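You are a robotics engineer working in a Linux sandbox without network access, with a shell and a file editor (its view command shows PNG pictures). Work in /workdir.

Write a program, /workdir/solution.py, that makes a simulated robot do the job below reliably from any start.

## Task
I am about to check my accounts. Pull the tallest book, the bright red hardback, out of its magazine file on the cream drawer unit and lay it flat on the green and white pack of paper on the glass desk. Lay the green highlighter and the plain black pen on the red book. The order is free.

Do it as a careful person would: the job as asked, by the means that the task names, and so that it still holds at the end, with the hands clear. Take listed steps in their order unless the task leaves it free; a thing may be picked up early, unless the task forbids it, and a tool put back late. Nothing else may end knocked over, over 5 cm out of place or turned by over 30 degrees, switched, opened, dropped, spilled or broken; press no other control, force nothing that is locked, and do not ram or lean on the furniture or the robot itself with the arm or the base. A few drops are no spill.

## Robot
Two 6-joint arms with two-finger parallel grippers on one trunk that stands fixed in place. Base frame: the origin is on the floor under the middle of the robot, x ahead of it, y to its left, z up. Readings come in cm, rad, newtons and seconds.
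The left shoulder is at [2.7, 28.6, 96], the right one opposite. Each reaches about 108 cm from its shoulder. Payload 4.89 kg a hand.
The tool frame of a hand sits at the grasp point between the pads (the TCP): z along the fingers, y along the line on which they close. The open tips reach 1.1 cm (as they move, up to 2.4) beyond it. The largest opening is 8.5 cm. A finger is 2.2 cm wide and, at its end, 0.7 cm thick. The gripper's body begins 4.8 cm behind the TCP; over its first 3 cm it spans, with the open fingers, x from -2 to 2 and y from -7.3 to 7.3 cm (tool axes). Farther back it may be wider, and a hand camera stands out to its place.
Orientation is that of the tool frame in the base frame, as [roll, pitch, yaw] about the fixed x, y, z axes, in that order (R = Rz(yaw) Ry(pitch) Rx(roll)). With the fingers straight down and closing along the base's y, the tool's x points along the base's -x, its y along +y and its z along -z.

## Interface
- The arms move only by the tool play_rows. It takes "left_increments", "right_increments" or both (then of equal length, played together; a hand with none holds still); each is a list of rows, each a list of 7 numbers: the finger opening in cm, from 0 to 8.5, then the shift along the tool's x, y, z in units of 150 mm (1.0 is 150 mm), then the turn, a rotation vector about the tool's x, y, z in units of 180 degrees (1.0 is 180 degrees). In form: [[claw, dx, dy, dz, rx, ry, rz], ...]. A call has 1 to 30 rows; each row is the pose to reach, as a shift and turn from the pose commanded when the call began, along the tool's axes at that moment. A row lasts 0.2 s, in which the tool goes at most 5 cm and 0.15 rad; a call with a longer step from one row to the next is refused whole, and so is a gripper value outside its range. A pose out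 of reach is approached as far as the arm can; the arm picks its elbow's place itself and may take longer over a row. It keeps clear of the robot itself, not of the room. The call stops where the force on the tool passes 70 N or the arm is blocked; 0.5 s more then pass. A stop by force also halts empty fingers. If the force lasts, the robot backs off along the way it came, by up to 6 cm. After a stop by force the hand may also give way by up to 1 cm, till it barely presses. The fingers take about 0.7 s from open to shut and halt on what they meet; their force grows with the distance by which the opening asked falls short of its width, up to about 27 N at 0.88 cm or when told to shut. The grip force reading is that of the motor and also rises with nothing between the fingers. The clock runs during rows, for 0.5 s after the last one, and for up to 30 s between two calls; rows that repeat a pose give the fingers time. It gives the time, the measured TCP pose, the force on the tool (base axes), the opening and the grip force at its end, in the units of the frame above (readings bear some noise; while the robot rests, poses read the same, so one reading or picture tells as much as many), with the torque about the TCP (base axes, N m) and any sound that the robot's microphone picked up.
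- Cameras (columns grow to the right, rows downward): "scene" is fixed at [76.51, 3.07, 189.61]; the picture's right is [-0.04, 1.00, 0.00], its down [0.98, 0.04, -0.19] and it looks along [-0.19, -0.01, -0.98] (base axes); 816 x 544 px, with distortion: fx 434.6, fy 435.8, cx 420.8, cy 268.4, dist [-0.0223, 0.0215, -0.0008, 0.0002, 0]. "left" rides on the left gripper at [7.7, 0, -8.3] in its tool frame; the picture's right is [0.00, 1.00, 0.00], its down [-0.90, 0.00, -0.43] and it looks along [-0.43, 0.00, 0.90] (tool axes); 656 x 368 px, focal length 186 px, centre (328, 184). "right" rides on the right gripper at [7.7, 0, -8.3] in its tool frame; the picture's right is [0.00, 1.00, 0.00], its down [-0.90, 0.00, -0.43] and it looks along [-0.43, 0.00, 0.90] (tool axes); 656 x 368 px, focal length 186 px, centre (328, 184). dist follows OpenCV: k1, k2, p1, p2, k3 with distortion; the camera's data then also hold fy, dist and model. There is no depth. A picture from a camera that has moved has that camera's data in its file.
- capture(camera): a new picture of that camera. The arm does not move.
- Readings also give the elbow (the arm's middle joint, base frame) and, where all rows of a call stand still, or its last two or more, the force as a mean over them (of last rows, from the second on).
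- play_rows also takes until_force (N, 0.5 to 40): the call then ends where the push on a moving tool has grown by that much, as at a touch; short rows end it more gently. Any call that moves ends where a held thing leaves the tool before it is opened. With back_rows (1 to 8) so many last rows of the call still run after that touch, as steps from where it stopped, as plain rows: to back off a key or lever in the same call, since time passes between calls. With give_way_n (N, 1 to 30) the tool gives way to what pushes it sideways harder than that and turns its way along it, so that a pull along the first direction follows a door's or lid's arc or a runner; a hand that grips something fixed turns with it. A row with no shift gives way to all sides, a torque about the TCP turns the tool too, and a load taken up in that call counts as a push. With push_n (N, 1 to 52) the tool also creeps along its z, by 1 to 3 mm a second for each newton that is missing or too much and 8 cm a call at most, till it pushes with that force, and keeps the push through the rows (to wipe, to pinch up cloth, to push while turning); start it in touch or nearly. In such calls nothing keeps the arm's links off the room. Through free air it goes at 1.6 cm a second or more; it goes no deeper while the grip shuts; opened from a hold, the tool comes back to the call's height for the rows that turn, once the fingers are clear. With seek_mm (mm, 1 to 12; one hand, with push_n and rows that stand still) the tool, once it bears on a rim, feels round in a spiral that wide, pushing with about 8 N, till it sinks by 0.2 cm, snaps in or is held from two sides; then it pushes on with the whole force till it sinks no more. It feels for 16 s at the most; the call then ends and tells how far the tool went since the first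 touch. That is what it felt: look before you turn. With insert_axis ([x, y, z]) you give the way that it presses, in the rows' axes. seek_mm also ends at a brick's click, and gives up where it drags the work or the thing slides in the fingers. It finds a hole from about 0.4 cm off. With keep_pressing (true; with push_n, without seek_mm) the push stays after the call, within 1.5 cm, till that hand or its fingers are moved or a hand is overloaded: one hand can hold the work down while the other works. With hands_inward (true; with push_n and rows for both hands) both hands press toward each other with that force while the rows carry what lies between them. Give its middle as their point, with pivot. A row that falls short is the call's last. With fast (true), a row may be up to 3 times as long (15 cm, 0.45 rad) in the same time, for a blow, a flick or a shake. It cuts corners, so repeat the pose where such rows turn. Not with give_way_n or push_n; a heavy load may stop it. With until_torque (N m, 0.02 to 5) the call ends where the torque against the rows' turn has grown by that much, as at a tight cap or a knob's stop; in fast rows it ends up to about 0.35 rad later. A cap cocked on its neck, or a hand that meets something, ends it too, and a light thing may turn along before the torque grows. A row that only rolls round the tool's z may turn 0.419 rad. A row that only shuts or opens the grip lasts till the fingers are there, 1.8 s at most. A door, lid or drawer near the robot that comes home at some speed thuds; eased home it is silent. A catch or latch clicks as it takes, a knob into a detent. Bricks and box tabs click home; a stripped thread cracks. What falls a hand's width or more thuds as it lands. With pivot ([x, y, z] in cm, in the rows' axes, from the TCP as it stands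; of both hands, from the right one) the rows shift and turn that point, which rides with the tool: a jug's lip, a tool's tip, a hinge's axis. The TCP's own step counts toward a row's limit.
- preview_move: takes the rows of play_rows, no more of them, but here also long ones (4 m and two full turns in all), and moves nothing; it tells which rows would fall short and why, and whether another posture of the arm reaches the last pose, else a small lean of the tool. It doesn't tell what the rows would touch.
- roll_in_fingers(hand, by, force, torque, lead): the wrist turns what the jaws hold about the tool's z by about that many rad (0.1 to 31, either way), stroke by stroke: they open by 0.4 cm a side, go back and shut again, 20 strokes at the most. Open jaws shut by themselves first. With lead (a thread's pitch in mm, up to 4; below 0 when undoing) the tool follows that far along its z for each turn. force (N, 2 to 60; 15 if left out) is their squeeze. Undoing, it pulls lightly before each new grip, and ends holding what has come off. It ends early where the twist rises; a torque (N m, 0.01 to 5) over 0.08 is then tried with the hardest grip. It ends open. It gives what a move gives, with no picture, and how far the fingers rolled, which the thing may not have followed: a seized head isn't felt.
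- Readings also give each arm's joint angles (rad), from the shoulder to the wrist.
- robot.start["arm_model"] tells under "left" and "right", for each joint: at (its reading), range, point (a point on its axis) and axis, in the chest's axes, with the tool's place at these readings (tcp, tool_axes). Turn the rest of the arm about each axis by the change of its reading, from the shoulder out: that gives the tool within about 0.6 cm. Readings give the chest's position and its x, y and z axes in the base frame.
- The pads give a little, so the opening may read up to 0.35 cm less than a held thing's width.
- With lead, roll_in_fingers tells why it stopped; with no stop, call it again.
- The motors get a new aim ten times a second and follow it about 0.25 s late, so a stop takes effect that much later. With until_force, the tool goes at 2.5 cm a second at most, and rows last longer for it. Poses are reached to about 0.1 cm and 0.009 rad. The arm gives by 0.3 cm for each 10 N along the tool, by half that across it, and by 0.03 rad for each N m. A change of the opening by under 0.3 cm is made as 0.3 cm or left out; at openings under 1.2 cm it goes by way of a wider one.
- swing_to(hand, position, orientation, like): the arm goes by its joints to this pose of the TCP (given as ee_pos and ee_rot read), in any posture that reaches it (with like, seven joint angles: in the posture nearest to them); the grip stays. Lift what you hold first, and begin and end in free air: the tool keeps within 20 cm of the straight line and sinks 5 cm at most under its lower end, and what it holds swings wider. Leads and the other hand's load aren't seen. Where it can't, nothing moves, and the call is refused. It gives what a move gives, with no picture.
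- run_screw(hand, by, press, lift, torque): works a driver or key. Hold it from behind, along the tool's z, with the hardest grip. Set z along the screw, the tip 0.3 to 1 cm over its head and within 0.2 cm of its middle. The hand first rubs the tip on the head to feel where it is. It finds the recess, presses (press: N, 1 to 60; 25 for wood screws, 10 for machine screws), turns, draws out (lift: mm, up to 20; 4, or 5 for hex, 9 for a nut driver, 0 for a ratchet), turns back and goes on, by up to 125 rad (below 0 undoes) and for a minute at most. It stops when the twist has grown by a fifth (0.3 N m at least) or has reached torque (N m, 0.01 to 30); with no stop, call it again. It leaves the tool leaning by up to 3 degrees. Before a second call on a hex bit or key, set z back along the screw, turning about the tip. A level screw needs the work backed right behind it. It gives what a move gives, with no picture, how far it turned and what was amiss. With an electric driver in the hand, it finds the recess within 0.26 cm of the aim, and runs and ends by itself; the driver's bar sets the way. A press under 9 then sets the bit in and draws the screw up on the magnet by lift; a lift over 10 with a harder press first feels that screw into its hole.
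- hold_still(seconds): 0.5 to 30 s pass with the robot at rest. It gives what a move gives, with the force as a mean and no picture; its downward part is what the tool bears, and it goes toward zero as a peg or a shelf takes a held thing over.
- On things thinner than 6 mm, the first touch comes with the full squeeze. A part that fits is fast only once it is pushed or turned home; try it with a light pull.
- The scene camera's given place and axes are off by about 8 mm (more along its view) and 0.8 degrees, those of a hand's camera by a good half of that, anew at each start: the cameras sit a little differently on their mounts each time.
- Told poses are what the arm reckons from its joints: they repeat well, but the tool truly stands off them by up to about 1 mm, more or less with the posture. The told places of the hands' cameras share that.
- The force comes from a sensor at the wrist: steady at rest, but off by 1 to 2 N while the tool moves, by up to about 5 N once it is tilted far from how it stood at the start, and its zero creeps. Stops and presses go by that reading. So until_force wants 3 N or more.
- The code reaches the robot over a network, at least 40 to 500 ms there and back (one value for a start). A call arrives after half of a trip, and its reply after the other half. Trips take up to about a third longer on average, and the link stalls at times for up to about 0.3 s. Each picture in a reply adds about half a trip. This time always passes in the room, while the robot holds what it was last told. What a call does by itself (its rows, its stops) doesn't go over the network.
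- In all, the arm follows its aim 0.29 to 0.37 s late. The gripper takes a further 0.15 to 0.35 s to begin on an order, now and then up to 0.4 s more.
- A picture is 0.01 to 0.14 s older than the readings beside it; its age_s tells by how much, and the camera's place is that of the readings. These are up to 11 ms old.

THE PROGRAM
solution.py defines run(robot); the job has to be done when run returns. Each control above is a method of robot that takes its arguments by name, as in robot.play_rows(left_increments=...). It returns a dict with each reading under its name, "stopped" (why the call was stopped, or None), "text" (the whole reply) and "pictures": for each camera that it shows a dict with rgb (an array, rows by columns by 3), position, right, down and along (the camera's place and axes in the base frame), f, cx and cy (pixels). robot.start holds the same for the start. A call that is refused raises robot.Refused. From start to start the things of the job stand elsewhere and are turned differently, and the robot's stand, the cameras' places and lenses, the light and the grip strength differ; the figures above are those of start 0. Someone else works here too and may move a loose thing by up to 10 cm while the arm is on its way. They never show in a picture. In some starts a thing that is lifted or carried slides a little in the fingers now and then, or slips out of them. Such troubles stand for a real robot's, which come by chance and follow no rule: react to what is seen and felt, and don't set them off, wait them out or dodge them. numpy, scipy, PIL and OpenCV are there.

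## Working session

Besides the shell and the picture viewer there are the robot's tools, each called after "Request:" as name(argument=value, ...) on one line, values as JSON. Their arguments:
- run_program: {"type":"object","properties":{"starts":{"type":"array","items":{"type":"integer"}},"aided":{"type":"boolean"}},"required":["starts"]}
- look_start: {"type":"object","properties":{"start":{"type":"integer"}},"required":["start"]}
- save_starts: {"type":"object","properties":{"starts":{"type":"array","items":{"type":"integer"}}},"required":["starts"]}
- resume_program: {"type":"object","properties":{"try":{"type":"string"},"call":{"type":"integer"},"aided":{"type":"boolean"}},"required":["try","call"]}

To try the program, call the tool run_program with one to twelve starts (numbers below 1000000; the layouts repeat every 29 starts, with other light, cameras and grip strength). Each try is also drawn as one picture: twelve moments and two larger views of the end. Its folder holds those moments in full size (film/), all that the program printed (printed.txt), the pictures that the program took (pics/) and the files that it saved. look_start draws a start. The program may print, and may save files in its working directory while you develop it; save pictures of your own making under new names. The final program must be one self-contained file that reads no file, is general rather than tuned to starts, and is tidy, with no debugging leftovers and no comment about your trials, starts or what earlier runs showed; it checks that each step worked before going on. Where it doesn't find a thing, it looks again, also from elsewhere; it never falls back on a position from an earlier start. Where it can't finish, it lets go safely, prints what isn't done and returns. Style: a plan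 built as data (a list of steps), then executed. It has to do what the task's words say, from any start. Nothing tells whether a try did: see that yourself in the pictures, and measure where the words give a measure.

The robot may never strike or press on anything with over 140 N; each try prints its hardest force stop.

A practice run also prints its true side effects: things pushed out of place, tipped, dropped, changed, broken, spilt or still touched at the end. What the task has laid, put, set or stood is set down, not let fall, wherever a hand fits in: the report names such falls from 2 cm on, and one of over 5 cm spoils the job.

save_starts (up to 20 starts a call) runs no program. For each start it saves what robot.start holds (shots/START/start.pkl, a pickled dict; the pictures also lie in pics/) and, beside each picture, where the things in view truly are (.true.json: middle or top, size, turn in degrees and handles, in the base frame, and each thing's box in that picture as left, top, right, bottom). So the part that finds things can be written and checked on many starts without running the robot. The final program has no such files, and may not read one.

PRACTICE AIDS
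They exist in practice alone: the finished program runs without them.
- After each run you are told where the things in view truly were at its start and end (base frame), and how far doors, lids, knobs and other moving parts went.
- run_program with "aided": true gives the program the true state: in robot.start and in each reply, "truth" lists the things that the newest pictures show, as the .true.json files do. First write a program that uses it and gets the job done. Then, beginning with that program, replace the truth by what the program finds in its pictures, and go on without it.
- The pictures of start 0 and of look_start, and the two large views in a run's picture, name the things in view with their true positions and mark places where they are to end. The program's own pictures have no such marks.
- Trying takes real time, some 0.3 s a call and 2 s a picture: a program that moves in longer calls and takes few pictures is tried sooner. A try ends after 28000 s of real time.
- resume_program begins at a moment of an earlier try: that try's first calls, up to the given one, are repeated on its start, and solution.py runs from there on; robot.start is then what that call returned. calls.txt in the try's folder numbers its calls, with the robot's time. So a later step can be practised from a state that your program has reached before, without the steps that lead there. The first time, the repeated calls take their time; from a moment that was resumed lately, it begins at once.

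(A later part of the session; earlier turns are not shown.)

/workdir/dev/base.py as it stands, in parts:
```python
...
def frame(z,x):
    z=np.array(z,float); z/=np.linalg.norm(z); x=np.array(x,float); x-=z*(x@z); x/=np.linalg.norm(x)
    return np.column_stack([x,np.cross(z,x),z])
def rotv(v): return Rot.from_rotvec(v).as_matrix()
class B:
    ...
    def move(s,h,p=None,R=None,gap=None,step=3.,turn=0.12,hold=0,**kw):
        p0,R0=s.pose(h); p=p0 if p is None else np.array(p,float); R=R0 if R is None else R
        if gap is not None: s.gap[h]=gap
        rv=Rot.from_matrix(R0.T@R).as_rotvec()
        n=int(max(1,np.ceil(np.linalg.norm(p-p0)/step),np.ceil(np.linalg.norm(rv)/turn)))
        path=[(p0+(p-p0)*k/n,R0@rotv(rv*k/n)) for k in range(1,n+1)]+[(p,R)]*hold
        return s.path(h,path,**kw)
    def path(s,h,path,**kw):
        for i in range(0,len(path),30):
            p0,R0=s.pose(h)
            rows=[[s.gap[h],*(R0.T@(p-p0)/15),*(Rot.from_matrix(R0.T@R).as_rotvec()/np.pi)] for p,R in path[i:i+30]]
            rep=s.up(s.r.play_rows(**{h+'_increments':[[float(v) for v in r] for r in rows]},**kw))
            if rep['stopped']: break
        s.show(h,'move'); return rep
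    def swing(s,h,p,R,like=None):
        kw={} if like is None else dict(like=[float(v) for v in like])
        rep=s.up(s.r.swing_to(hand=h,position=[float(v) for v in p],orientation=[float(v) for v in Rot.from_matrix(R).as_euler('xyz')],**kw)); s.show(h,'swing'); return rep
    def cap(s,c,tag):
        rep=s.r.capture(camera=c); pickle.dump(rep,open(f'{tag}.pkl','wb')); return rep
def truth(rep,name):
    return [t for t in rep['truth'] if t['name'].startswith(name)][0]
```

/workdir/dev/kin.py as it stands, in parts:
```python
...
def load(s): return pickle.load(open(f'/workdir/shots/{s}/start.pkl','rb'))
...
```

```bash
cd /workdir/runs/003_start0; ls . pics film; cat calls.txt; head -c 2500 printed.txt; python3 - <<'E'
import pickle,cv2,numpy as np
seen={}
ims=[]
for t in 'abcdefg':
    r=pickle.load(open(t+'.pkl','rb'))
    for x in r['truth']: seen[x['name']]=x
    if t!='g': ims.append(r['pictures']['right']['rgb'][:,:,::-1])
for x in seen.values(): print(x)
cv2.imwrite('/workdir/v/a.png',np.vstack([np.hstack(ims[i:i+2]) for i in range(0,6,2)]))
E
```

```text
.:
a.pkl
b.pkl
c.pkl
calls.txt
d.pkl
e.pkl
f.pkl
film
film.png
g.pkl
pics
printed.txt
solution.py

film:
00_0s.png
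01_7s.png
02_7s.png
03_15s.png
04_15s.png
05_20s.png
06_20s.png
07_26s.png
08_26s.png
09_27s.png
10_27s.png
11_27s.png

pics:
000_left.json
000_left.png
000_right.json
000_right.png
000_scene.json
000_scene.png
004_right.json
004_right.png
006_right.json
006_right.png
008_right.json
008_right.png
012_right.json
012_right.png
016_right.json
016_right.png
020_right.json
020_right.png
021_scene.json
021_scene.png
1 2.4 s play_rows
2 7.1 s swing_to
3 7.4 s capture
4 9.7 s play_rows
5 10.0 s capture
6 11.7 s play_rows
7 12.0 s capture
8 15.2 s play_rows
9 16.3 s play_rows
10 16.6 s capture
11 18.5 s play_rows
12 20.4 s play_rows
13 20.7 s capture
14 23.0 s play_rows
15 26.3 s play_rows
16 26.6 s capture
17 27.1 s capture
dict_keys(['stopped', 'text', 'time', 'left_ee_pos', 'left_ee_rot', 'left_force', 'left_torque', 'left_finger_gap', 'left_finger_force', 'left_joint angles', 'left_elbow', 'right_ee_pos', 'right_ee_rot', 'right_force', 'right_torque', 'right_finger_gap', 'right_finger_force', 'right_joint angles', 'right_elbow', 'chest position', 'chest axes', 'truth', 'pictures', 'arm_model']) [{'name': 'red hardback notebook', 'centre': [89.0, -7.8, 86.4], 'size': [21.7, 34.3, 1.6], 'yaw': 0.0, 'tilt': 90, 'foot_top_z': [69.3, 103.6]}, {'name': 'ream of paper', 'centre': [50.0, 18.0, 82.6], 'size': [30.0, 21.2, 5.2], 'yaw': 0.0, 'tilt': 0, 'foot_top_z': [80.0, 85.2]}, {'name': 'plain black pen', 'centre': [68.9, -19.1, 69.7], 'size': [14.2, 1.2, 1.4], 'yaw': 73.0, 'tilt': 0, 'foot_top_z': [69.0, 70.3]}, {'name': 'highlighter', 'centre': [81.4, 7.2, 80.8], 'size': [12.2, 1.7, 1.7], 'yaw': 51.0, 'tilt': 0, 'foot_top_z': [80.0, 81.7]}]
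move t 2.4 p [ 40.03  40.01 125.06] z [ 0. -0. -1.] F [-0.4, -0.4, -0.5] T [0.05, -0.06, -0.01] gap 8.53 0.0 q [-0.35 -0.37  0.    1.59  1.22  1.57 -0.35] None
dict_keys(['stopped', 'text', 'time', 'left_ee_pos', 'left_ee_rot', 'left_force', 'left_torque', 'left_finger_gap', 'left_finger_force', 'left_joint angles', 'left_elbow', 'right_ee_pos', 'right_ee_rot', 'right_force', 'right_torque', 'right_finger_gap', 'right_finger_force', 'right_joint angles', 'right_elbow', "left joints allow a turn about the tool's z of", 'chest position', 'chest axes', 'truth', 'pictures']) dict_keys([])
time: 2.4
left_ee_pos: [40.03, 40.01, 125.06]
left_ee_rot: [-3.138, 0.002, -3.141]
left_force: [-0.4, -0.4, -0.5]
left_torque: [0.05, -0.06, -0.01]
left_finger_gap: 8.53
left_finger_force: 0.0
left_joint angles: [-0.349, -0.372, 0.0, 1.587, 1.215, 1.567, -0.349]
left_elbow: [-8.31, 36.1, 135.58]
right_ee_pos: [36.25, -13.8, 125.86]
right_ee_rot: [3.138, -0.002, 3.14]
right_force: [-0.1, -0.3, -0.4]
right_torque: [0.04, -0.01, 0.0]
right_finger_gap: 8.53
right_finger_force: 0.0
right_joint angles: [0.419, -0.192, 0.0, 1.442, 1.25, 1.567, 0.419]
right_elbow: [-1.69, -44.71, 137.69]
left joints allow a turn about the tool's z of: [2.618, -3.316]
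chest position: [-0.01, 0.01, 96.0]
chest axes: [[1.0, 0.0, 0.0], [0.0, 1.0, 0.0], [0.0, 0.0, 1.0]]
swing t 7.1 p [ 59.96  -7.98 111.97] z [ 0.71 -0.   -0.71] F [-3.0, 2.8, -0.1] T [-0.27, -0.34, -0.29] gap 8.53 0.1 q [ 0.47  0.12  0.    1.87  2.71  1.9  -2.79] None
time: 7.1
left_ee_pos: [40.05, 39.98, 125.04]
left_ee_rot:{'name': 'red hardback notebook', 'centre': [89.0, -7.8, 86.4], 'size': [21.7, 34.3, 1.6], 'yaw': 0.0, 'tilt': 90, 'foot_top_z': [69.3, 103.6]}
{'name': 'ream of paper', 'centre': [50.0, 18.0, 82.6], 'size': [30.0, 21.2, 5.2], 'yaw': 0.0, 'tilt': 0, 'foot_top_z': [80.0, 85.2]}
{'name': 'plain black pen', 'centre': [68.9, -19.1, 69.7], 'size': [14.2, 1.2, 1.4], 'yaw': 73.0, 'tilt': 0, 'foot_top_z': [69.0, 70.3]}
{'name': 'highlighter', 'centre': [81.4, 7.2, 80.8], 'size': [12.2, 1.7, 1.7], 'yaw': 51.0, 'tilt': 0, 'foot_top_z': [80.0, 81.7]}
{'name': 'red hardback notebook cover', 'centre': [89.3, -8.4, 86.5], 'handles': [[99.7, -8.5, 86.4]], 'moves': 'turns', 'axis': [0.0, 0.0, -1.0], 'pivot': [78.7, -8.4, 86.4], 'now': -0.0, 'shut_open': [0.0, 185.0]}
{'name': 'plastic folder', 'centre': [89.2, -5.3, 85.1], 'size': [22.8, 31.6, 0.2], 'yaw': 0.0, 'tilt': 90, 'foot_top_z': [69.3, 100.9]}
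{'name': 'lilac notebook', 'centre': [89.1, -9.9, 85.0], 'size': [22.4, 31.5, 2.2], 'yaw': -1.0, 'tilt': 90, 'foot_top_z': [69.3, 100.8]}
{'name': 'maroon notebook', 'centre': [89.4, -6.1, 84.9], 'size': [22.1, 31.3, 1.4], 'yaw': 0.0, 'tilt': 90, 'foot_top_z': [69.3, 100.6]}
{'name': 'maroon notebook cover', 'centre': [89.8, -6.7, 85.0], 'handles': [[100.2, -6.7, 84.9]], 'moves': 'turns', 'axis': [0.0, 0.0, -1.0], 'pivot': [79.1, -6.1, 84.9], 'now': 0.0, 'shut_open': [0.0, 180.0]}
{'name': 'white notebook', 'centre': [89.3, -13.3, 84.3], 'size': [23.4, 30.1, 2.2], 'yaw': 0.0, 'tilt': 91, 'foot_top_z': [69.3, 99.4]}
{'name': 'lilac notebook cover', 'centre': [89.8, -10.9, 84.8], 'handles': [[100.1, -11.0, 84.7]], 'moves': 'turns', 'axis': [0.0, 0.0, -1.0], 'pivot': [79.0, -9.8, 84.7], 'now': 0.0, 'shut_open': [0.0, 180.0]}
{'name': 'white notebook cover', 'centre': [89.9, -14.3, 84.4], 'handles': [[100.8, -14.3, 84.3]], 'moves': 'turns', 'axis': [0.0, 0.02, -1.0], 'pivot': [78.7, -13.3, 84.3], 'now': 0.0, 'shut_open': [0.0, 180.0]}
{'name': 'red diary', 'centre': [88.2, -17.9, 82.1], 'size': [19.5, 25.6, 1.6], 'yaw': 0.0, 'tilt': 97, 'foot_top_z': [69.3, 94.9]}
{'name': 'red diary cover', 'centre': [88.5, -18.7, 82.1], 'handles': [[97.8, -18.7, 82.0]], 'moves': 'turns', 'axis': [0.0, 0.13, -0.99], 'pivot': [79.0, -18.7, 82.0], 'now': -0.0, 'shut_open': [0.0, 185.0]}
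{'name': 'pink exercise book', 'centre': [88.2, -19.0, 81.7], 'size': [17.6, 25.0, 0.4], 'yaw': 0.0, 'tilt': 97, 'foot_top_z': [69.3, 94.2]}
{'name': 'pink exercise book cover', 'centre': [88.3, -19.2, 81.8], 'handles': [[96.8, -19.2, 81.7]], 'moves': 'turns', 'axis': [0.0, 0.12, -0.99], 'pivot': [79.4, -19.2, 81.7], 'now': -0.0, 'shut_open': [0.0, 185.0]}
{'name': 'tablet cover', 'centre': [99.1, 10.5, 94.3], 'handles': [[95.8, 0.2, 97.0]], 'moves': 'turns', 'axis': [-0.44, 0.2, -0.88], 'pivot': [104.1, 20.4, 94.0], 'now': -0.0, 'shut_open': [0.0, 180.0]}
{'name': 'tablet', 'centre': [99.5, 10.4, 94.1], 'size': [22.0, 29.8, 0.8], 'yaw': -115.0, 'tilt': 61, 'foot_top_z': [80.7, 107.4]}
{'name': 'small brown notebook', 'centre': [86.4, -22.4, 80.5], 'size': [17.2, 22.4, 2.4], 'yaw': 0.0, 'tilt': 97, 'foot_top_z': [69.3, 91.8]}
{'name': 'black hardback notebook', 'centre': [86.7, -20.4, 80.6], 'size': [15.7, 22.6, 1.2], 'yaw': 0.0, 'tilt': 97, 'foot_top_z': [69.3, 91.9]}
{'name': 'small brown notebook cover', 'centre': [87.1, -23.5, 80.5], 'handles': [[94.8, -23.5, 80.4]], 'moves': 'turns', 'axis': [0.0, 0.11, -0.99], 'pivot': [79.1, -22.4, 80.5], 'now': -0.0, 'shut_open': [0.0, 180.0]}
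{'name': 'black hardback notebook cover', 'centre': [87.0, -21.0, 80.6], 'handles': [[94.4, -21.0, 80.5]], 'moves': 'turns', 'axis': [0.0, 0.12, -0.99], 'pivot': [79.4, -21.0, 80.5], 'now': -0.0, 'shut_open': [0.0, 185.0]}
{'name': 'striped exercise book', 'centre': [88.6, -19.4, 80.6], 'size': [17.2, 22.8, 0.5], 'yaw': 0.0, 'tilt': 97, 'foot_top_z': [69.3, 92.0]}
{'name': 'mobile phone', 'centre': [75.0, 25.8, 80.5], 'size': [8.1, 16.0, 1.0], 'yaw': -115.0, 'tilt': 0, 'foot_top_z': [80.0, 80.9]}
{'name': 'magazine file', 'centre': [89.5, -9.9, 85.0], 'size': [9.9, 25.0, 32.0], 'yaw': -90.0, 'tilt': 0, 'foot_top_z': [69.0, 101.0]}
```

View /workdir/v/a.png

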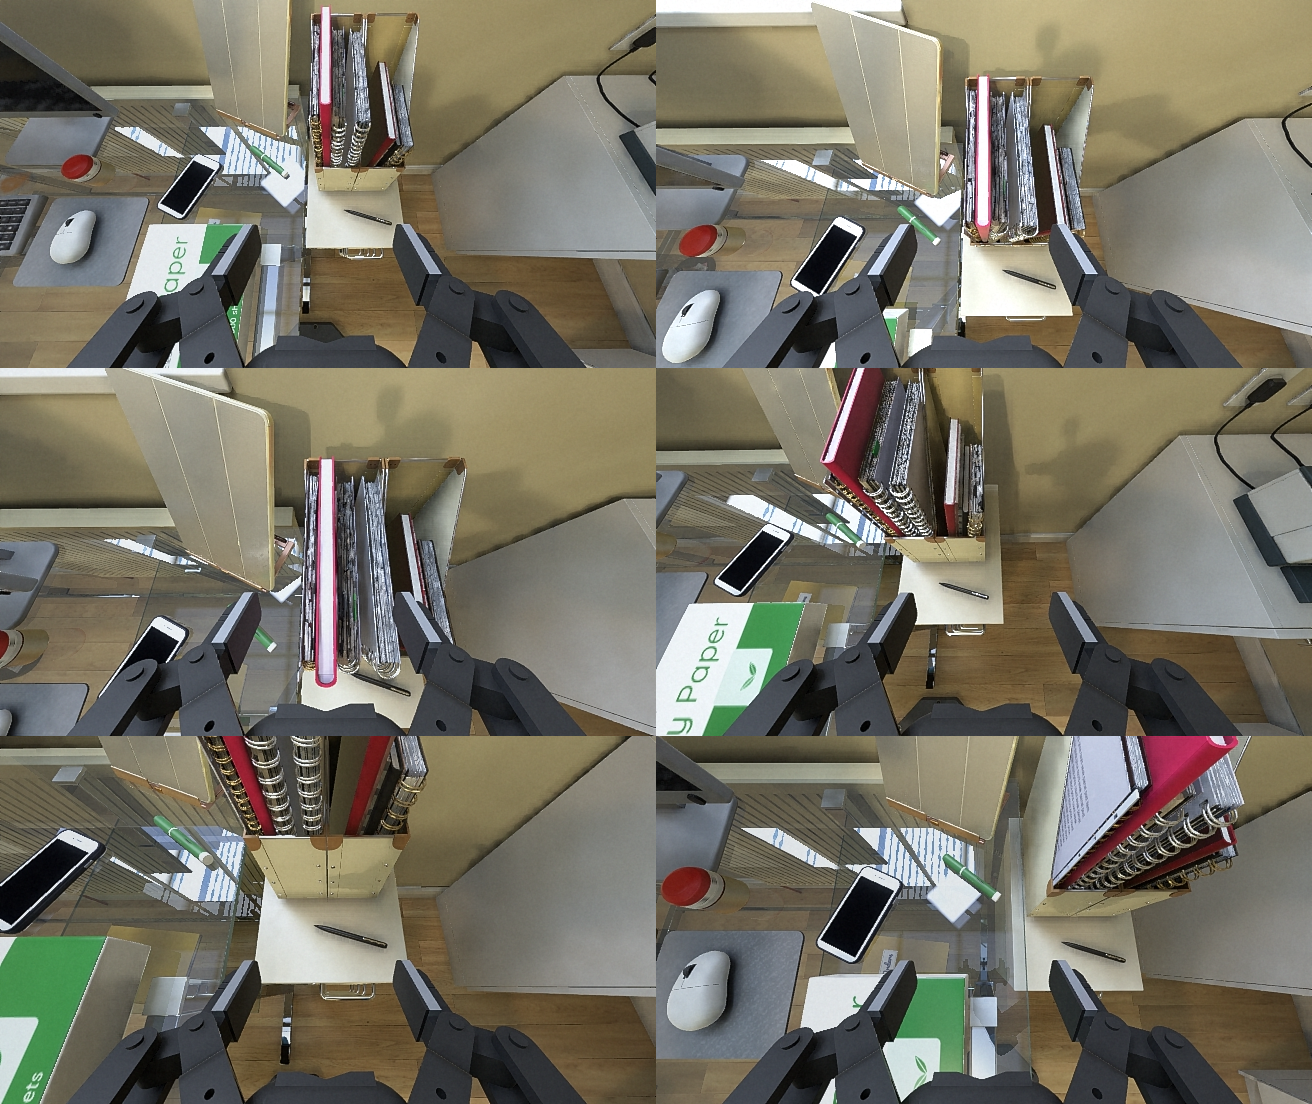

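View /workdir/runs/003_start0/film.png

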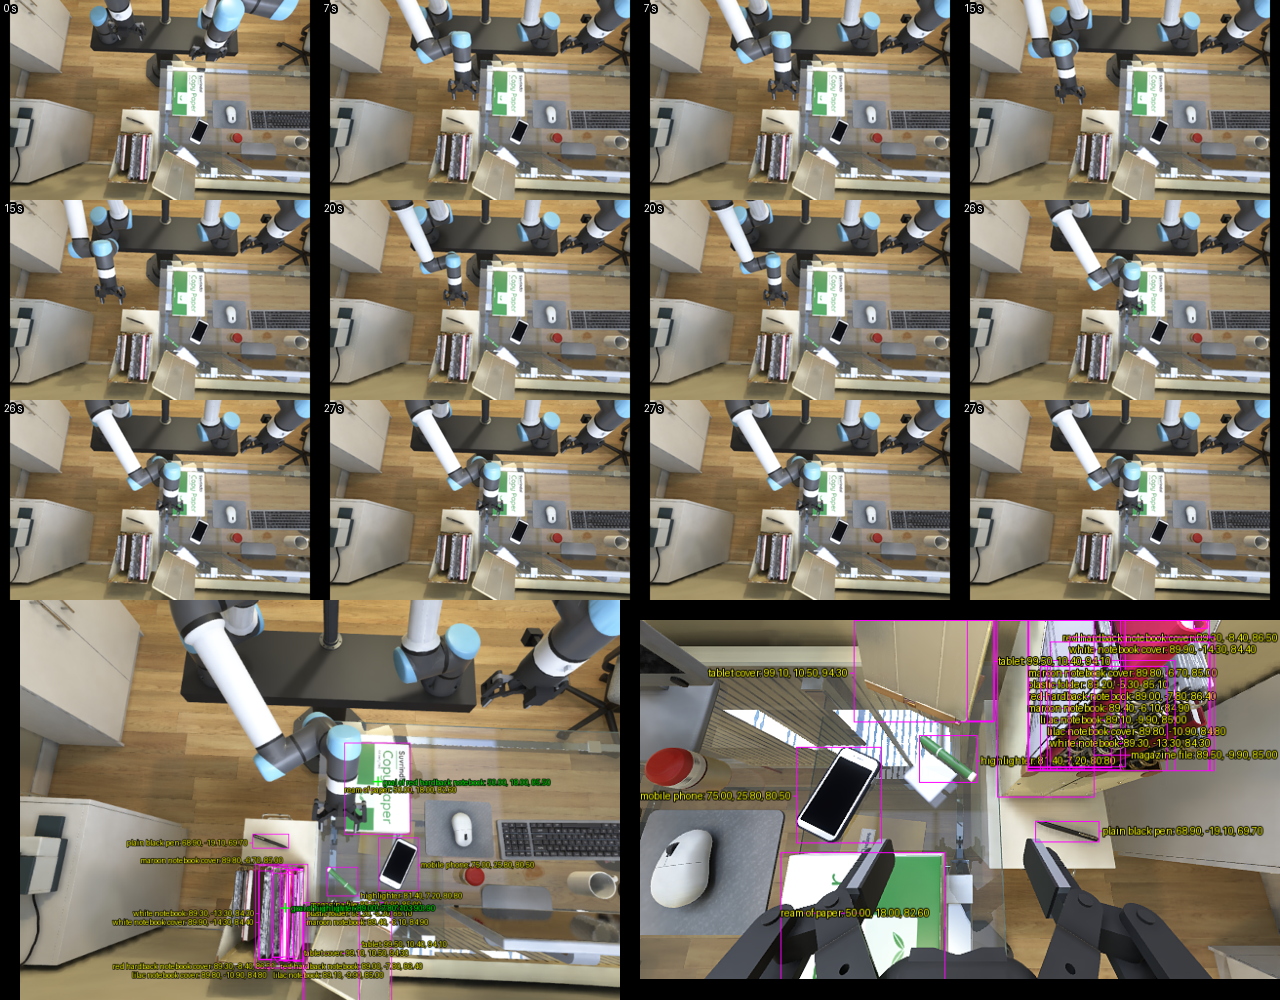

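```bash
cd /workdir/dev; cat > vis.py <<'E'
import numpy as np, cv2, pickle
def project(pic,P):
    d=np.asarray(P,float)-pic['position']
    z=d@pic['along']; z=np.where(z>1e-3,z,np.nan)
    x=d@pic['right']/z; y=d@pic['down']/z
    if 'dist' in pic:
        k1,k2,p1,p2,k3=pic['dist']; r2=x*x+y*y; k=1+r2*(k1+r2*(k2+r2*k3))
        x,y=x*k+2*p1*x*y+p2*(r2+2*x*x), y*k+p1*(r2+2*y*y)+2*p2*x*y
    return np.stack([pic['f']*x+pic['cx']-.5,pic.get('fy',pic['f'])*y+pic['cy']-.5],-1)
def ortho(pic,o,a,b,na,nb,res,grid=5):
    A,Bb=np.meshgrid(np.arange(int(na/res))*res,np.arange(int(nb/res))*res)
    P=np.array(o)+A[...,None]*np.array(a)+Bb[...,None]*np.array(b)
    uv=np.nan_to_num(project(pic,P),nan=-9).astype(np.float32)
    im=cv2.remap(pic['rgb'][:,:,::-1].copy(),uv[...,0],uv[...,1],cv2.INTER_CUBIC)
    if grid:
        ov=im.copy()
        for t in np.arange(0,na,grid):
            cv2.line(ov,(int(t/res),0),(int(t/res),im.shape[0]),(255,255,0),1); cv2.putText(im,'%g'%((np.array(o)+t*np.array(a))@np.abs(a)),(int(t/res)+1,12),0,.4,(0,0,255),1)
        for t in np.arange(0,nb,grid):
            cv2.line(ov,(0,int(t/res)),(im.shape[1],int(t/res)),(255,255,0),1); cv2.putText(im,'%g'%((np.array(o)+t*np.array(b))@np.abs(b)),(0,int(t/res)+12),0,.4,(0,0,255),1)
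        im=cv2.addWeighted(im,.75,ov,.25,0)
    return im
E
python3 - <<'E'
from vis import *
from kin import load
d=load(0)
a=ortho(d['pictures']['left'],[105,50,80],[0,-1,0],[-1,0,0],70,100,.11)
e=pickle.load(open('../runs/003_start0/a.pkl','rb'))['pictures']['right']
b=ortho(e,[77,5,110],[0,-1,0],[0,0,-1],35,50,.11)
c=ortho(e,[95,5,69],[0,-1,0],[-1,0,0],35,50,.11)
r=np.vstack([b,c]); h=min(len(a),len(r))
cv2.imwrite('../v/a.png',np.hstack([a[:h],r[:h]]))
E
```

```text
(no output)
```

View /workdir/v/a.png

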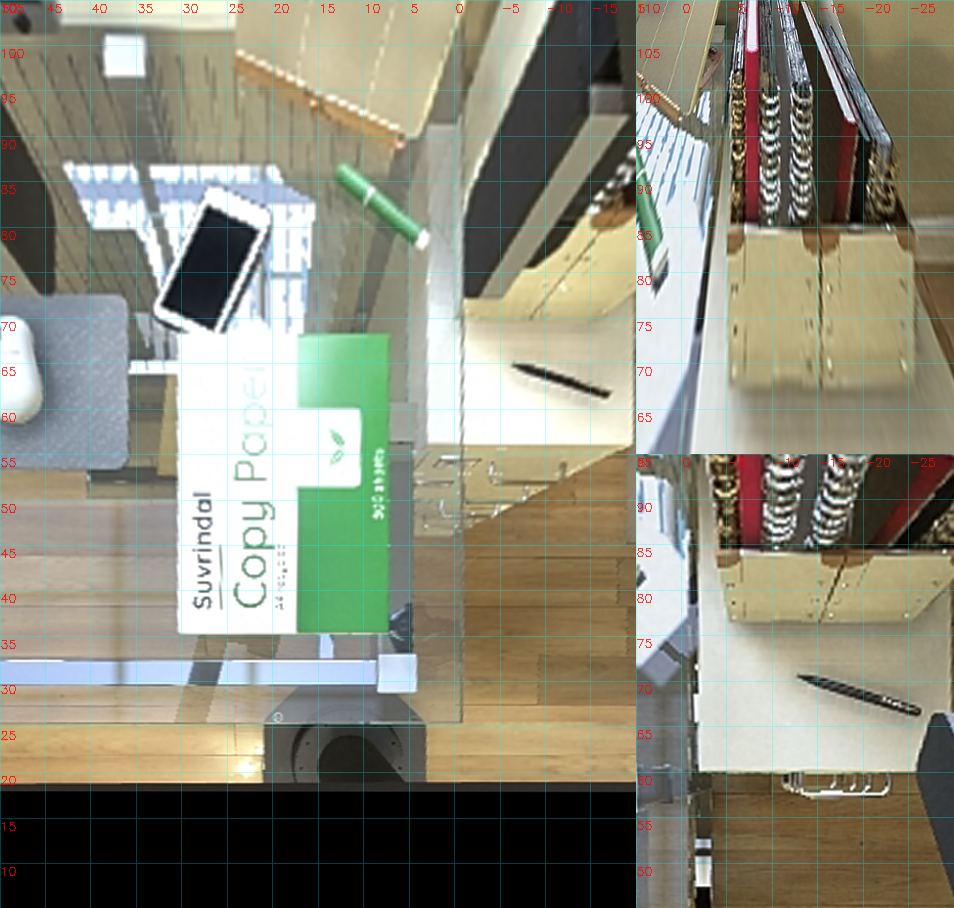

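```bash
cd /workdir/dev; cat > e2.py <<'E'
def tb(b,tag):
    rep=b.cap('scene',tag)
    print('   ',[(t['name'][:8],t['centre'],t.get('yaw'),t.get('tilt'),t.get('foot_top_z'),t.get('now')) for t in rep['truth'] if t['name'].startswith('red h')])
def run(robot):
    b=B(robot)
    c=np.array(truth(robot.start,'red hard')['centre'])
    rep=b.move('left',[40,40,125])
    t=np.radians(55)
    R=frame([np.sin(t),0,-np.cos(t)],[1,0,1])
    b.swing('right',[c[0]-20,c[1],115],R,like=[0.34,0.3,0,1.5,2.55,1.81,-2.9])
    b.move('right',[c[0]-2,c[1],109],gap=4.0,hold=3); b.cap('right','a')
    g=np.array([c[0]-0.6,c[1],103.45])
    b.move('right',g,hold=3,step=1.5); b.cap('right','b')
    b.move('right',gap=0,hold=5); b.cap('right','c')
    b.move('right',g+[0,0,3],step=.6,hold=3); tb(b,'d')
    b.move('right',g+[0,0,10],step=1,hold=3); 
    b.move('right',g+[0,0,18.5],step=1,hold=3); tb(b,'e'); b.cap('right','f')
    b.move('right',g+[-27,0,18.5],step=1.5,hold=3); tb(b,'g'); b.cap('right','h'); b.cap('left','i')
E
cat base.py e2.py > ../solution.py
```

```text
(no output)
```

Request:
run_program(starts=[0], aided=true)

```text
start 0: the program ran to its end; ended at 34 s after 18 calls; force stops 0; side effects: notebook red is still touched; notebook red cover is still touched; picture: runs/004_start0/film.png
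truly, at the start (base frame, cm): red hardback notebook middle [89.0, -7.8, 86.4], turned 0.0 degrees; ream of paper middle [50.0, 18.0, 82.6], turned 0.0 degrees; plain black pen middle [68.9, -19.1, 69.7], turned 73.0 degrees; highlighter middle [81.4, 7.2, 80.8], turned 51.0 degrees
truly, at the end (base frame, cm): red hardback notebook middle [61.9, -7.8, 105.0], turned 0.0 degrees; ream of paper middle [50.0, 18.0, 82.6], turned 0.0 degrees; plain black pen middle [68.9, -19.1, 69.7], turned 73.0 degrees; highlighter middle [81.4, 7.2, 80.8], turned 51.0 degrees; red hardback notebook cover middle [62.3, -8.4, 105.1], turned to -0.0 degrees (shut 0.0, open 185.0)
truly, parts that move: red hardback notebook cover turns from 0 (shut) to 185 (open) degrees: -0 at the start, -0 to -0 on the way, -0 at the end; maroon notebook cover turns from 0 (shut) to 180 (open) degrees: 0 at the start, 0 to 0 on the way, 0 at the end; lilac notebook cover turns from 0 (shut) to 180 (open) degrees: 0 at the start, 0 to 0 on the way, 0 at the end; white notebook cover turns from 0 (shut) to 180 (open) degrees: 0 at the start, 0 to 0 on the way, 0 at the end; red diary cover turns from 0 (shut) to 185 (open) degrees: -0 at the start, -0 to -0 on the way, -0 at the end; pink exercise book cover turns from 0 (shut) to 185 (open) degrees: -0 at the start, -0 to -0 on the way, -0 at the end; tablet cover turns from 0 (shut) to 180 (open) degrees: -0 at the start, -0 to -0 on the way, -0 at the end
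move t 2.4 p [ 39.98  40.02 125.07] z [ 0. -0. -1.] F [-0.4, -0.4, -0.7] T [0.05, -0.06, -0.01] gap 8.53 0.0 q [-0.35 -0.37  0.    1.59  1.22  1.57 -0.35] None
swing t 7.2 p [ 69.02  -7.83 115.03] z [ 0.82  0.   -0.57] F [-3.3, 3.9, 0.0] T [-0.31, -0.3, -0.49] gap 8.53 0.1 q [ 0.42  0.27  0.    1.72  2.91  1.91 -2.89] None
move t 10.1 p [ 86.97  -7.87 108.94] z [ 0.82 -0.   -0.57] F [-3.5, 3.4, -0.4] T [-0.27, -0.33, -0.42] gap 4.05 0.0 q [ 0.32  0.67  0.    1.28  2.89  1.83 -2.96] None
move t 12.9 p [ 88.38  -7.76 103.45] z [ 0.82 -0.   -0.57] F [-3.4, 4.2, -0.2] T [-0.34, -0.34, -0.49] gap 4.05 0.0 q [ 0.31  0.76  0.    1.28  2.98  1.83 -2.96] None
move t 16.1 p [ 88.38  -7.76 103.46] z [ 0.82 -0.   -0.57] F [-3.2, 4.2, 0.0] T [-0.32, -0.32, -0.46] gap 1.56 26.6 q [ 0.31  0.76  0.    1.28  2.98  1.83 -2.96] None
move t 19.1 p [ 88.41  -7.8  106.42] z [ 0.82 -0.   -0.57] F [-3.0, 4.1, -8.8] T [-0.32, -0.27, -0.49] gap 1.56 26.6 q [ 0.31  0.72  0.    1.26  2.92  1.83 -2.96] None
    [('red hard', [89.0, -7.8, 89.4], 0.0, 90, [72.2, 106.6], None), ('red hard', [89.3, -8.5, 89.5], None, None, None, -0.0)]
move t 22.7 p [ 88.45  -7.86 113.43] z [ 0.82 -0.   -0.57] F [-3.4, 3.6, -8.6] T [-0.29, -0.28, -0.47] gap 1.56 27.2 q [ 0.31  0.67  0.    1.17  2.77  1.82 -2.96] None
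move t 26.0 p [ 88.41  -7.8  121.97] z [ 0.82 -0.   -0.57] F [-3.1, 4.0, -8.8] T [-0.32, -0.28, -0.51] gap 1.56 26.3 q [ 0.31  0.63  0.    1.01  2.58  1.83 -2.96] None
    [('red hard', [89.0, -7.8, 105.0], 0.0, 90, [87.8, 122.1], None), ('red hard', [89.4, -8.5, 105.0], None, None, None, -0.0)]
move t 32.3 p [ 61.34  -7.74 122.05] z [ 0.82 -0.   -0.57] F [-3.3, 3.4, -9.1] T [-0.27, -0.34, -0.42] gap 1.56 26.6 q [ 0.49  0.08  0.    1.75  2.73  1.97 -2.85] None
    [('red hard', [61.9, -7.8, 105.0], 0.0, 90, [87.8, 122.2], None), ('red hard', [62.3, -8.4, 105.1], None, None, None, -0.0)]
```

```bash
cd /workdir/dev; cat > sheet.py <<'E'
import sys,pickle,cv2,numpy as np,glob,os
run=sys.argv[1]; names=sys.argv[2].split(','); cols=int(sys.argv[3]) if len(sys.argv)>3 else 2
ims=[]
for n in names:
    f=f'{run}/{n}.pkl'
    if os.path.exists(f): im=list(pickle.load(open(f,'rb'))['pictures'].values())[0]['rgb'][:,:,::-1].copy()
    else: im=cv2.imread(sorted(glob.glob(f'{run}/pics/{n}*.png')+glob.glob(f'{run}/film/{n}*s.png'))[0])
    s=min(656/im.shape[1],(368 if len(sys.argv)<5 else 440)/im.shape[0]); im=cv2.resize(im,None,fx=s,fy=s,interpolation=cv2.INTER_AREA)
    o=np.zeros((368 if len(sys.argv)<5 else 440,656,3),np.uint8); o[:im.shape[0],:im.shape[1]]=im[:o.shape[0],:656]
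    cv2.putText(o,n,(5,20),0,.7,(0,0,255),2); ims.append(o)
while len(ims)%cols: ims.append(ims[0]*0)
cv2.imwrite('/workdir/v/a.jpg',np.vstack([np.hstack(ims[i:i+cols]) for i in range(0,len(ims),cols)]),[1,92])
E
python3 sheet.py ../runs/004_start0 b,c,f,h,g,i
```

```text
(no output)
```

View /workdir/v/a.jpg

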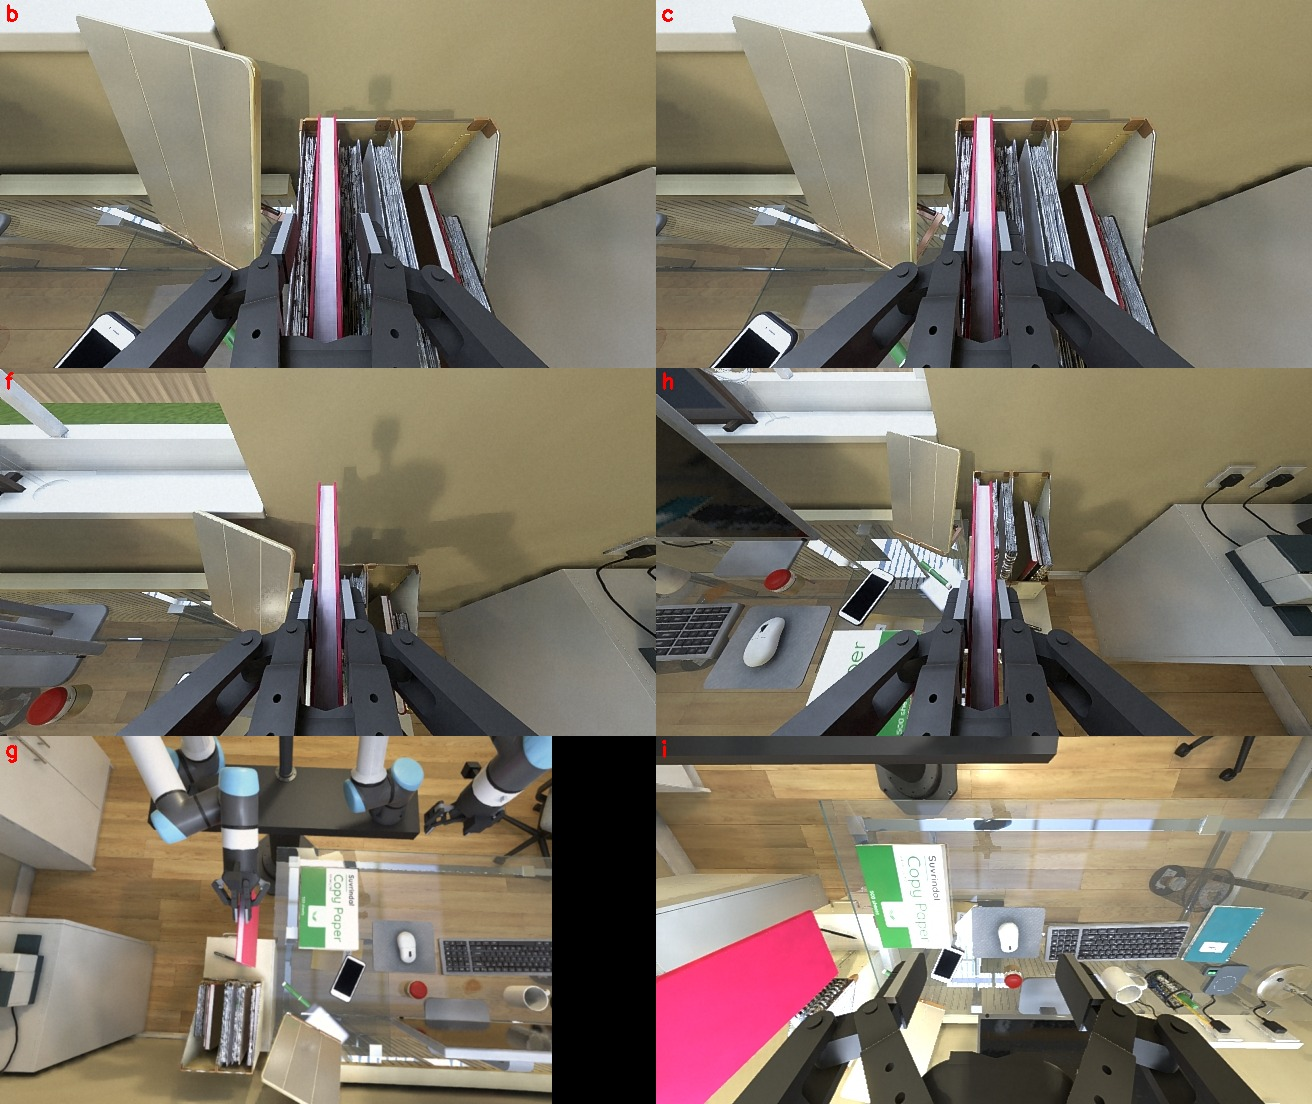

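```bash
cd /workdir/dev; cat > e3.py <<'E'
def run(robot):
    b=B(robot)
    D=frame([0,0,-1],[-1,0,0])
    b.move('right',[50,-22,115],D)
    b.move('left',[50,25,125],D)
    # camera looks along -y
    a=np.radians(25.4)
    z=np.array([0,-np.cos(a),np.sin(a)])
    b.swing('left',[50,3,128],frame(z,[0,0,1]))
    b.move('right',gap=8.5,hold=2); b.cap('left','side85')
    b.move('right',gap=0,hold=3); b.cap('left','side0')
    b.move('right',R=rotv([0,0,np.pi/2])@D,gap=1.6,hold=3); b.cap('left','front16')
    for g in (3,5,8.5,0):
        b.move('right',gap=g,hold=4); b.cap('left','front%d'%(g*10)); b.cap('right','own%d'%(g*10))
    b.cap('scene','s')
E
cat base.py e3.py > ../solution.py
```

```text
(no output)
```

Request:
run_program(starts=[0], aided=true)

```text
start 0: the program crashed; ended at 4 s after 3 calls; force stops 0; side effects: none; picture: runs/005_start0/film.png
truly, at the start (base frame, cm): red hardback notebook middle [89.0, -7.8, 86.4], turned 0.0 degrees; ream of paper middle [50.0, 18.0, 82.6], turned 0.0 degrees; plain black pen middle [68.9, -19.1, 69.7], turned 73.0 degrees; highlighter middle [81.4, 7.2, 80.8], turned 51.0 degrees
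truly, at the end (base frame, cm): red hardback notebook middle [89.0, -7.8, 86.4], turned 0.0 degrees; ream of paper middle [50.0, 18.0, 82.6], turned 0.0 degrees; plain black pen middle [68.9, -19.1, 69.7], turned 73.0 degrees; highlighter middle [81.4, 7.2, 80.8], turned 51.0 degrees
move t 2.2 p [ 50.05 -21.98 114.98] z [-0.  0. -1.] F [-0.1, -0.3, 0.3] T [0.03, -0.03, 0.01] gap 8.53 0.1 q [ 0.14 -0.06  0.    1.61  1.55  1.57  0.14] None
move t 3.9 p [ 50.02  25.02 124.97] z [-0. -0. -1.] F [-0.2, -0.2, -1.1] T [0.03, -0.03, -0.01] gap 8.53 0.0 q [ 0.08 -0.06  0.    1.35  1.29  1.57  0.08] None
Traceback (most recent call last):
  File "solution.py", line 47, in run
    b.swing('left',[50,3,128],frame(z,[0,0,1]))
    ~~~~~~~^^^^^^^^^^^^^^^^^^^^^^^^^^^^^^^^^^^^
  File "solution.py", line 34, in swing
    rep=s.up(s.r.swing_to(hand=h,position=[float(v) for v in p],orientation=[float(v) for v in Rot.from_matrix(R).as_euler('xyz')],**kw)); s.show(h,'swing'); return rep
             ~~~~~~~~~~~~^^^^^^^^^^^^^^^^^^^^^^^^^^^^^^^^^^^^^^^^^^^^^^^^^^^^^^^^^^^^^^^^^^^^^^^^^^^^^^^^^^^^^^^^^^^^^^^^^^^^^^^^^^^^^^^
Refused: it found no way there; nothing moved
```

```bash
cd /workdir/dev; cat > e3.py <<'E'
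def run(robot):
    b=B(robot)
    D=frame([0,0,-1],[-1,0,0])
    b.move('right',[50,-22,115],D)
    b.move('left',[50,25,130],D)
    b.move('left',[50,5,131],frame([0,-.75,-.66],[0,1,0]))
    b.move('right',gap=8.5,hold=2); b.cap('left','side85')
    b.move('right',gap=0,hold=3); b.cap('left','side0')
    b.move('right',R=rotv([0,0,np.pi/2])@D,gap=1.6,hold=3); b.cap('left','front16')
    for g in (3,5,8.5,0):
        b.move('right',gap=g,hold=4); b.cap('left','front%d'%(g*10)); b.cap('right','own%d'%(g*10))
    b.cap('scene','s')
E
cat base.py e3.py > ../solution.py
```

```text
(no output)
```

Request:
run_program(starts=[0], aided=true)

```text
start 0: the program ran to its end; ended at 32 s after 22 calls; force stops 0; side effects: none; picture: runs/006_start0/film.png
truly, at the start (base frame, cm): red hardback notebook middle [89.0, -7.8, 86.4], turned 0.0 degrees; ream of paper middle [50.0, 18.0, 82.6], turned 0.0 degrees; plain black pen middle [68.9, -19.1, 69.7], turned 73.0 degrees; highlighter middle [81.4, 7.2, 80.8], turned 51.0 degrees
truly, at the end (base frame, cm): red hardback notebook middle [89.0, -7.8, 86.4], turned 0.0 degrees; ream of paper middle [50.0, 18.0, 82.6], turned 0.0 degrees; plain black pen middle [68.9, -19.1, 69.7], turned 73.0 degrees; highlighter middle [81.4, 7.2, 80.8], turned 51.0 degrees
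move t 2.2 p [ 50.03 -21.99 115.03] z [-0.  0. -1.] F [-0.3, 0.1, 0.3] T [-0.02, -0.05, 0.02] gap 8.53 0.1 q [ 0.14 -0.06  0.    1.61  1.55  1.57  0.14] None
move t 3.9 p [ 49.98  24.96 130.03] z [ 0. -0. -1.] F [-0.3, 0.0, -1.2] T [0.0, -0.05, 0.0] gap 8.53 0.0 q [ 0.08 -0.02  0.    1.18  1.16  1.57  0.08] None
move t 7.9 p [ 50.04   5.01 130.88] z [-0.   -0.75 -0.66] F [1.6, 0.4, 0.4] T [-0.01, 0.18, -0.19] gap 8.53 0.0 q [ 0.12 -0.06  0.    1.44  1.52  0.73 -1.4 ] None
move t 9.4 p [ 50.   -21.98 115.04] z [-0.  0. -1.] F [0.3, 0.2, 0.3] T [-0.04, 0.02, 0.02] gap 8.53 0.0 q [ 0.14 -0.07  0.    1.61  1.55  1.57  0.15] None
move t 12.6 p [ 50.   -21.98 115.04] z [-0.  0. -1.] F [0.3, -0.2, 0.5] T [0.03, 0.03, 0.02] gap 0.0 21.6 q [ 0.14 -0.07  0.    1.61  1.55  1.57  0.15] None
move t 17.3 p [ 49.98 -21.98 114.99] z [ 0. -0. -1.] F [0.0, -0.1, 0.3] T [0.01, 0.0, 0.02] gap 1.6 0.1 q [ 0.15 -0.07  0.    1.62  1.55  1.57 -1.42] None
move t 20.1 p [ 49.98 -21.98 114.99] z [ 0. -0. -1.] F [0.0, 0.3, 0.2] T [-0.04, 0.01, 0.02] gap 2.99 0.1 q [ 0.15 -0.07  0.    1.62  1.55  1.57 -1.42] None
move t 23.4 p [ 49.98 -21.98 114.99] z [ 0. -0. -1.] F [0.2, 0.2, 0.1] T [-0.03, 0.04, 0.02] gap 5.0 0.0 q [ 0.15 -0.07  0.    1.62  1.55  1.57 -1.42] None
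move t 26.8 p [ 49.98 -21.98 114.99] z [ 0. -0. -1.] F [0.1, 0.1, 0.7] T [-0.01, 0.02, 0.01] gap 8.47 0.1 q [ 0.15 -0.07  0.    1.62  1.55  1.57 -1.42] None
move t 30.9 p [ 49.98 -21.98 114.99] z [ 0. -0. -1.] F [0.0, 0.0, 0.0] T [0.0, 0.02, 0.02] gap 0.0 20.4 q [ 0.15 -0.07  0.    1.62  1.55  1.57 -1.42] None
```

```bash
cd /workdir/dev; python3 - <<'E'
from vis import *
L=lambda n:list(pickle.load(open(f'../runs/006_start0/{n}.pkl','rb'))['pictures'].values())[0]
ims=[ortho(L(n),[62,-22,145],[-1,0,0],[0,0,-1],24,36,.07,2) for n in ['side0','front0','front30','front85']]
s=ortho(L('s'),[30,60,79.75],[0,-1,0],[-1,0,0],120,45,120/ (ims[0].shape[1]*4))
w=np.hstack(ims); m=min(w.shape[1],s.shape[1])
cv2.imwrite('../v/a.jpg',np.vstack([w[:,:m],s[:,:m]]))
E
```

```text
(no output)
```

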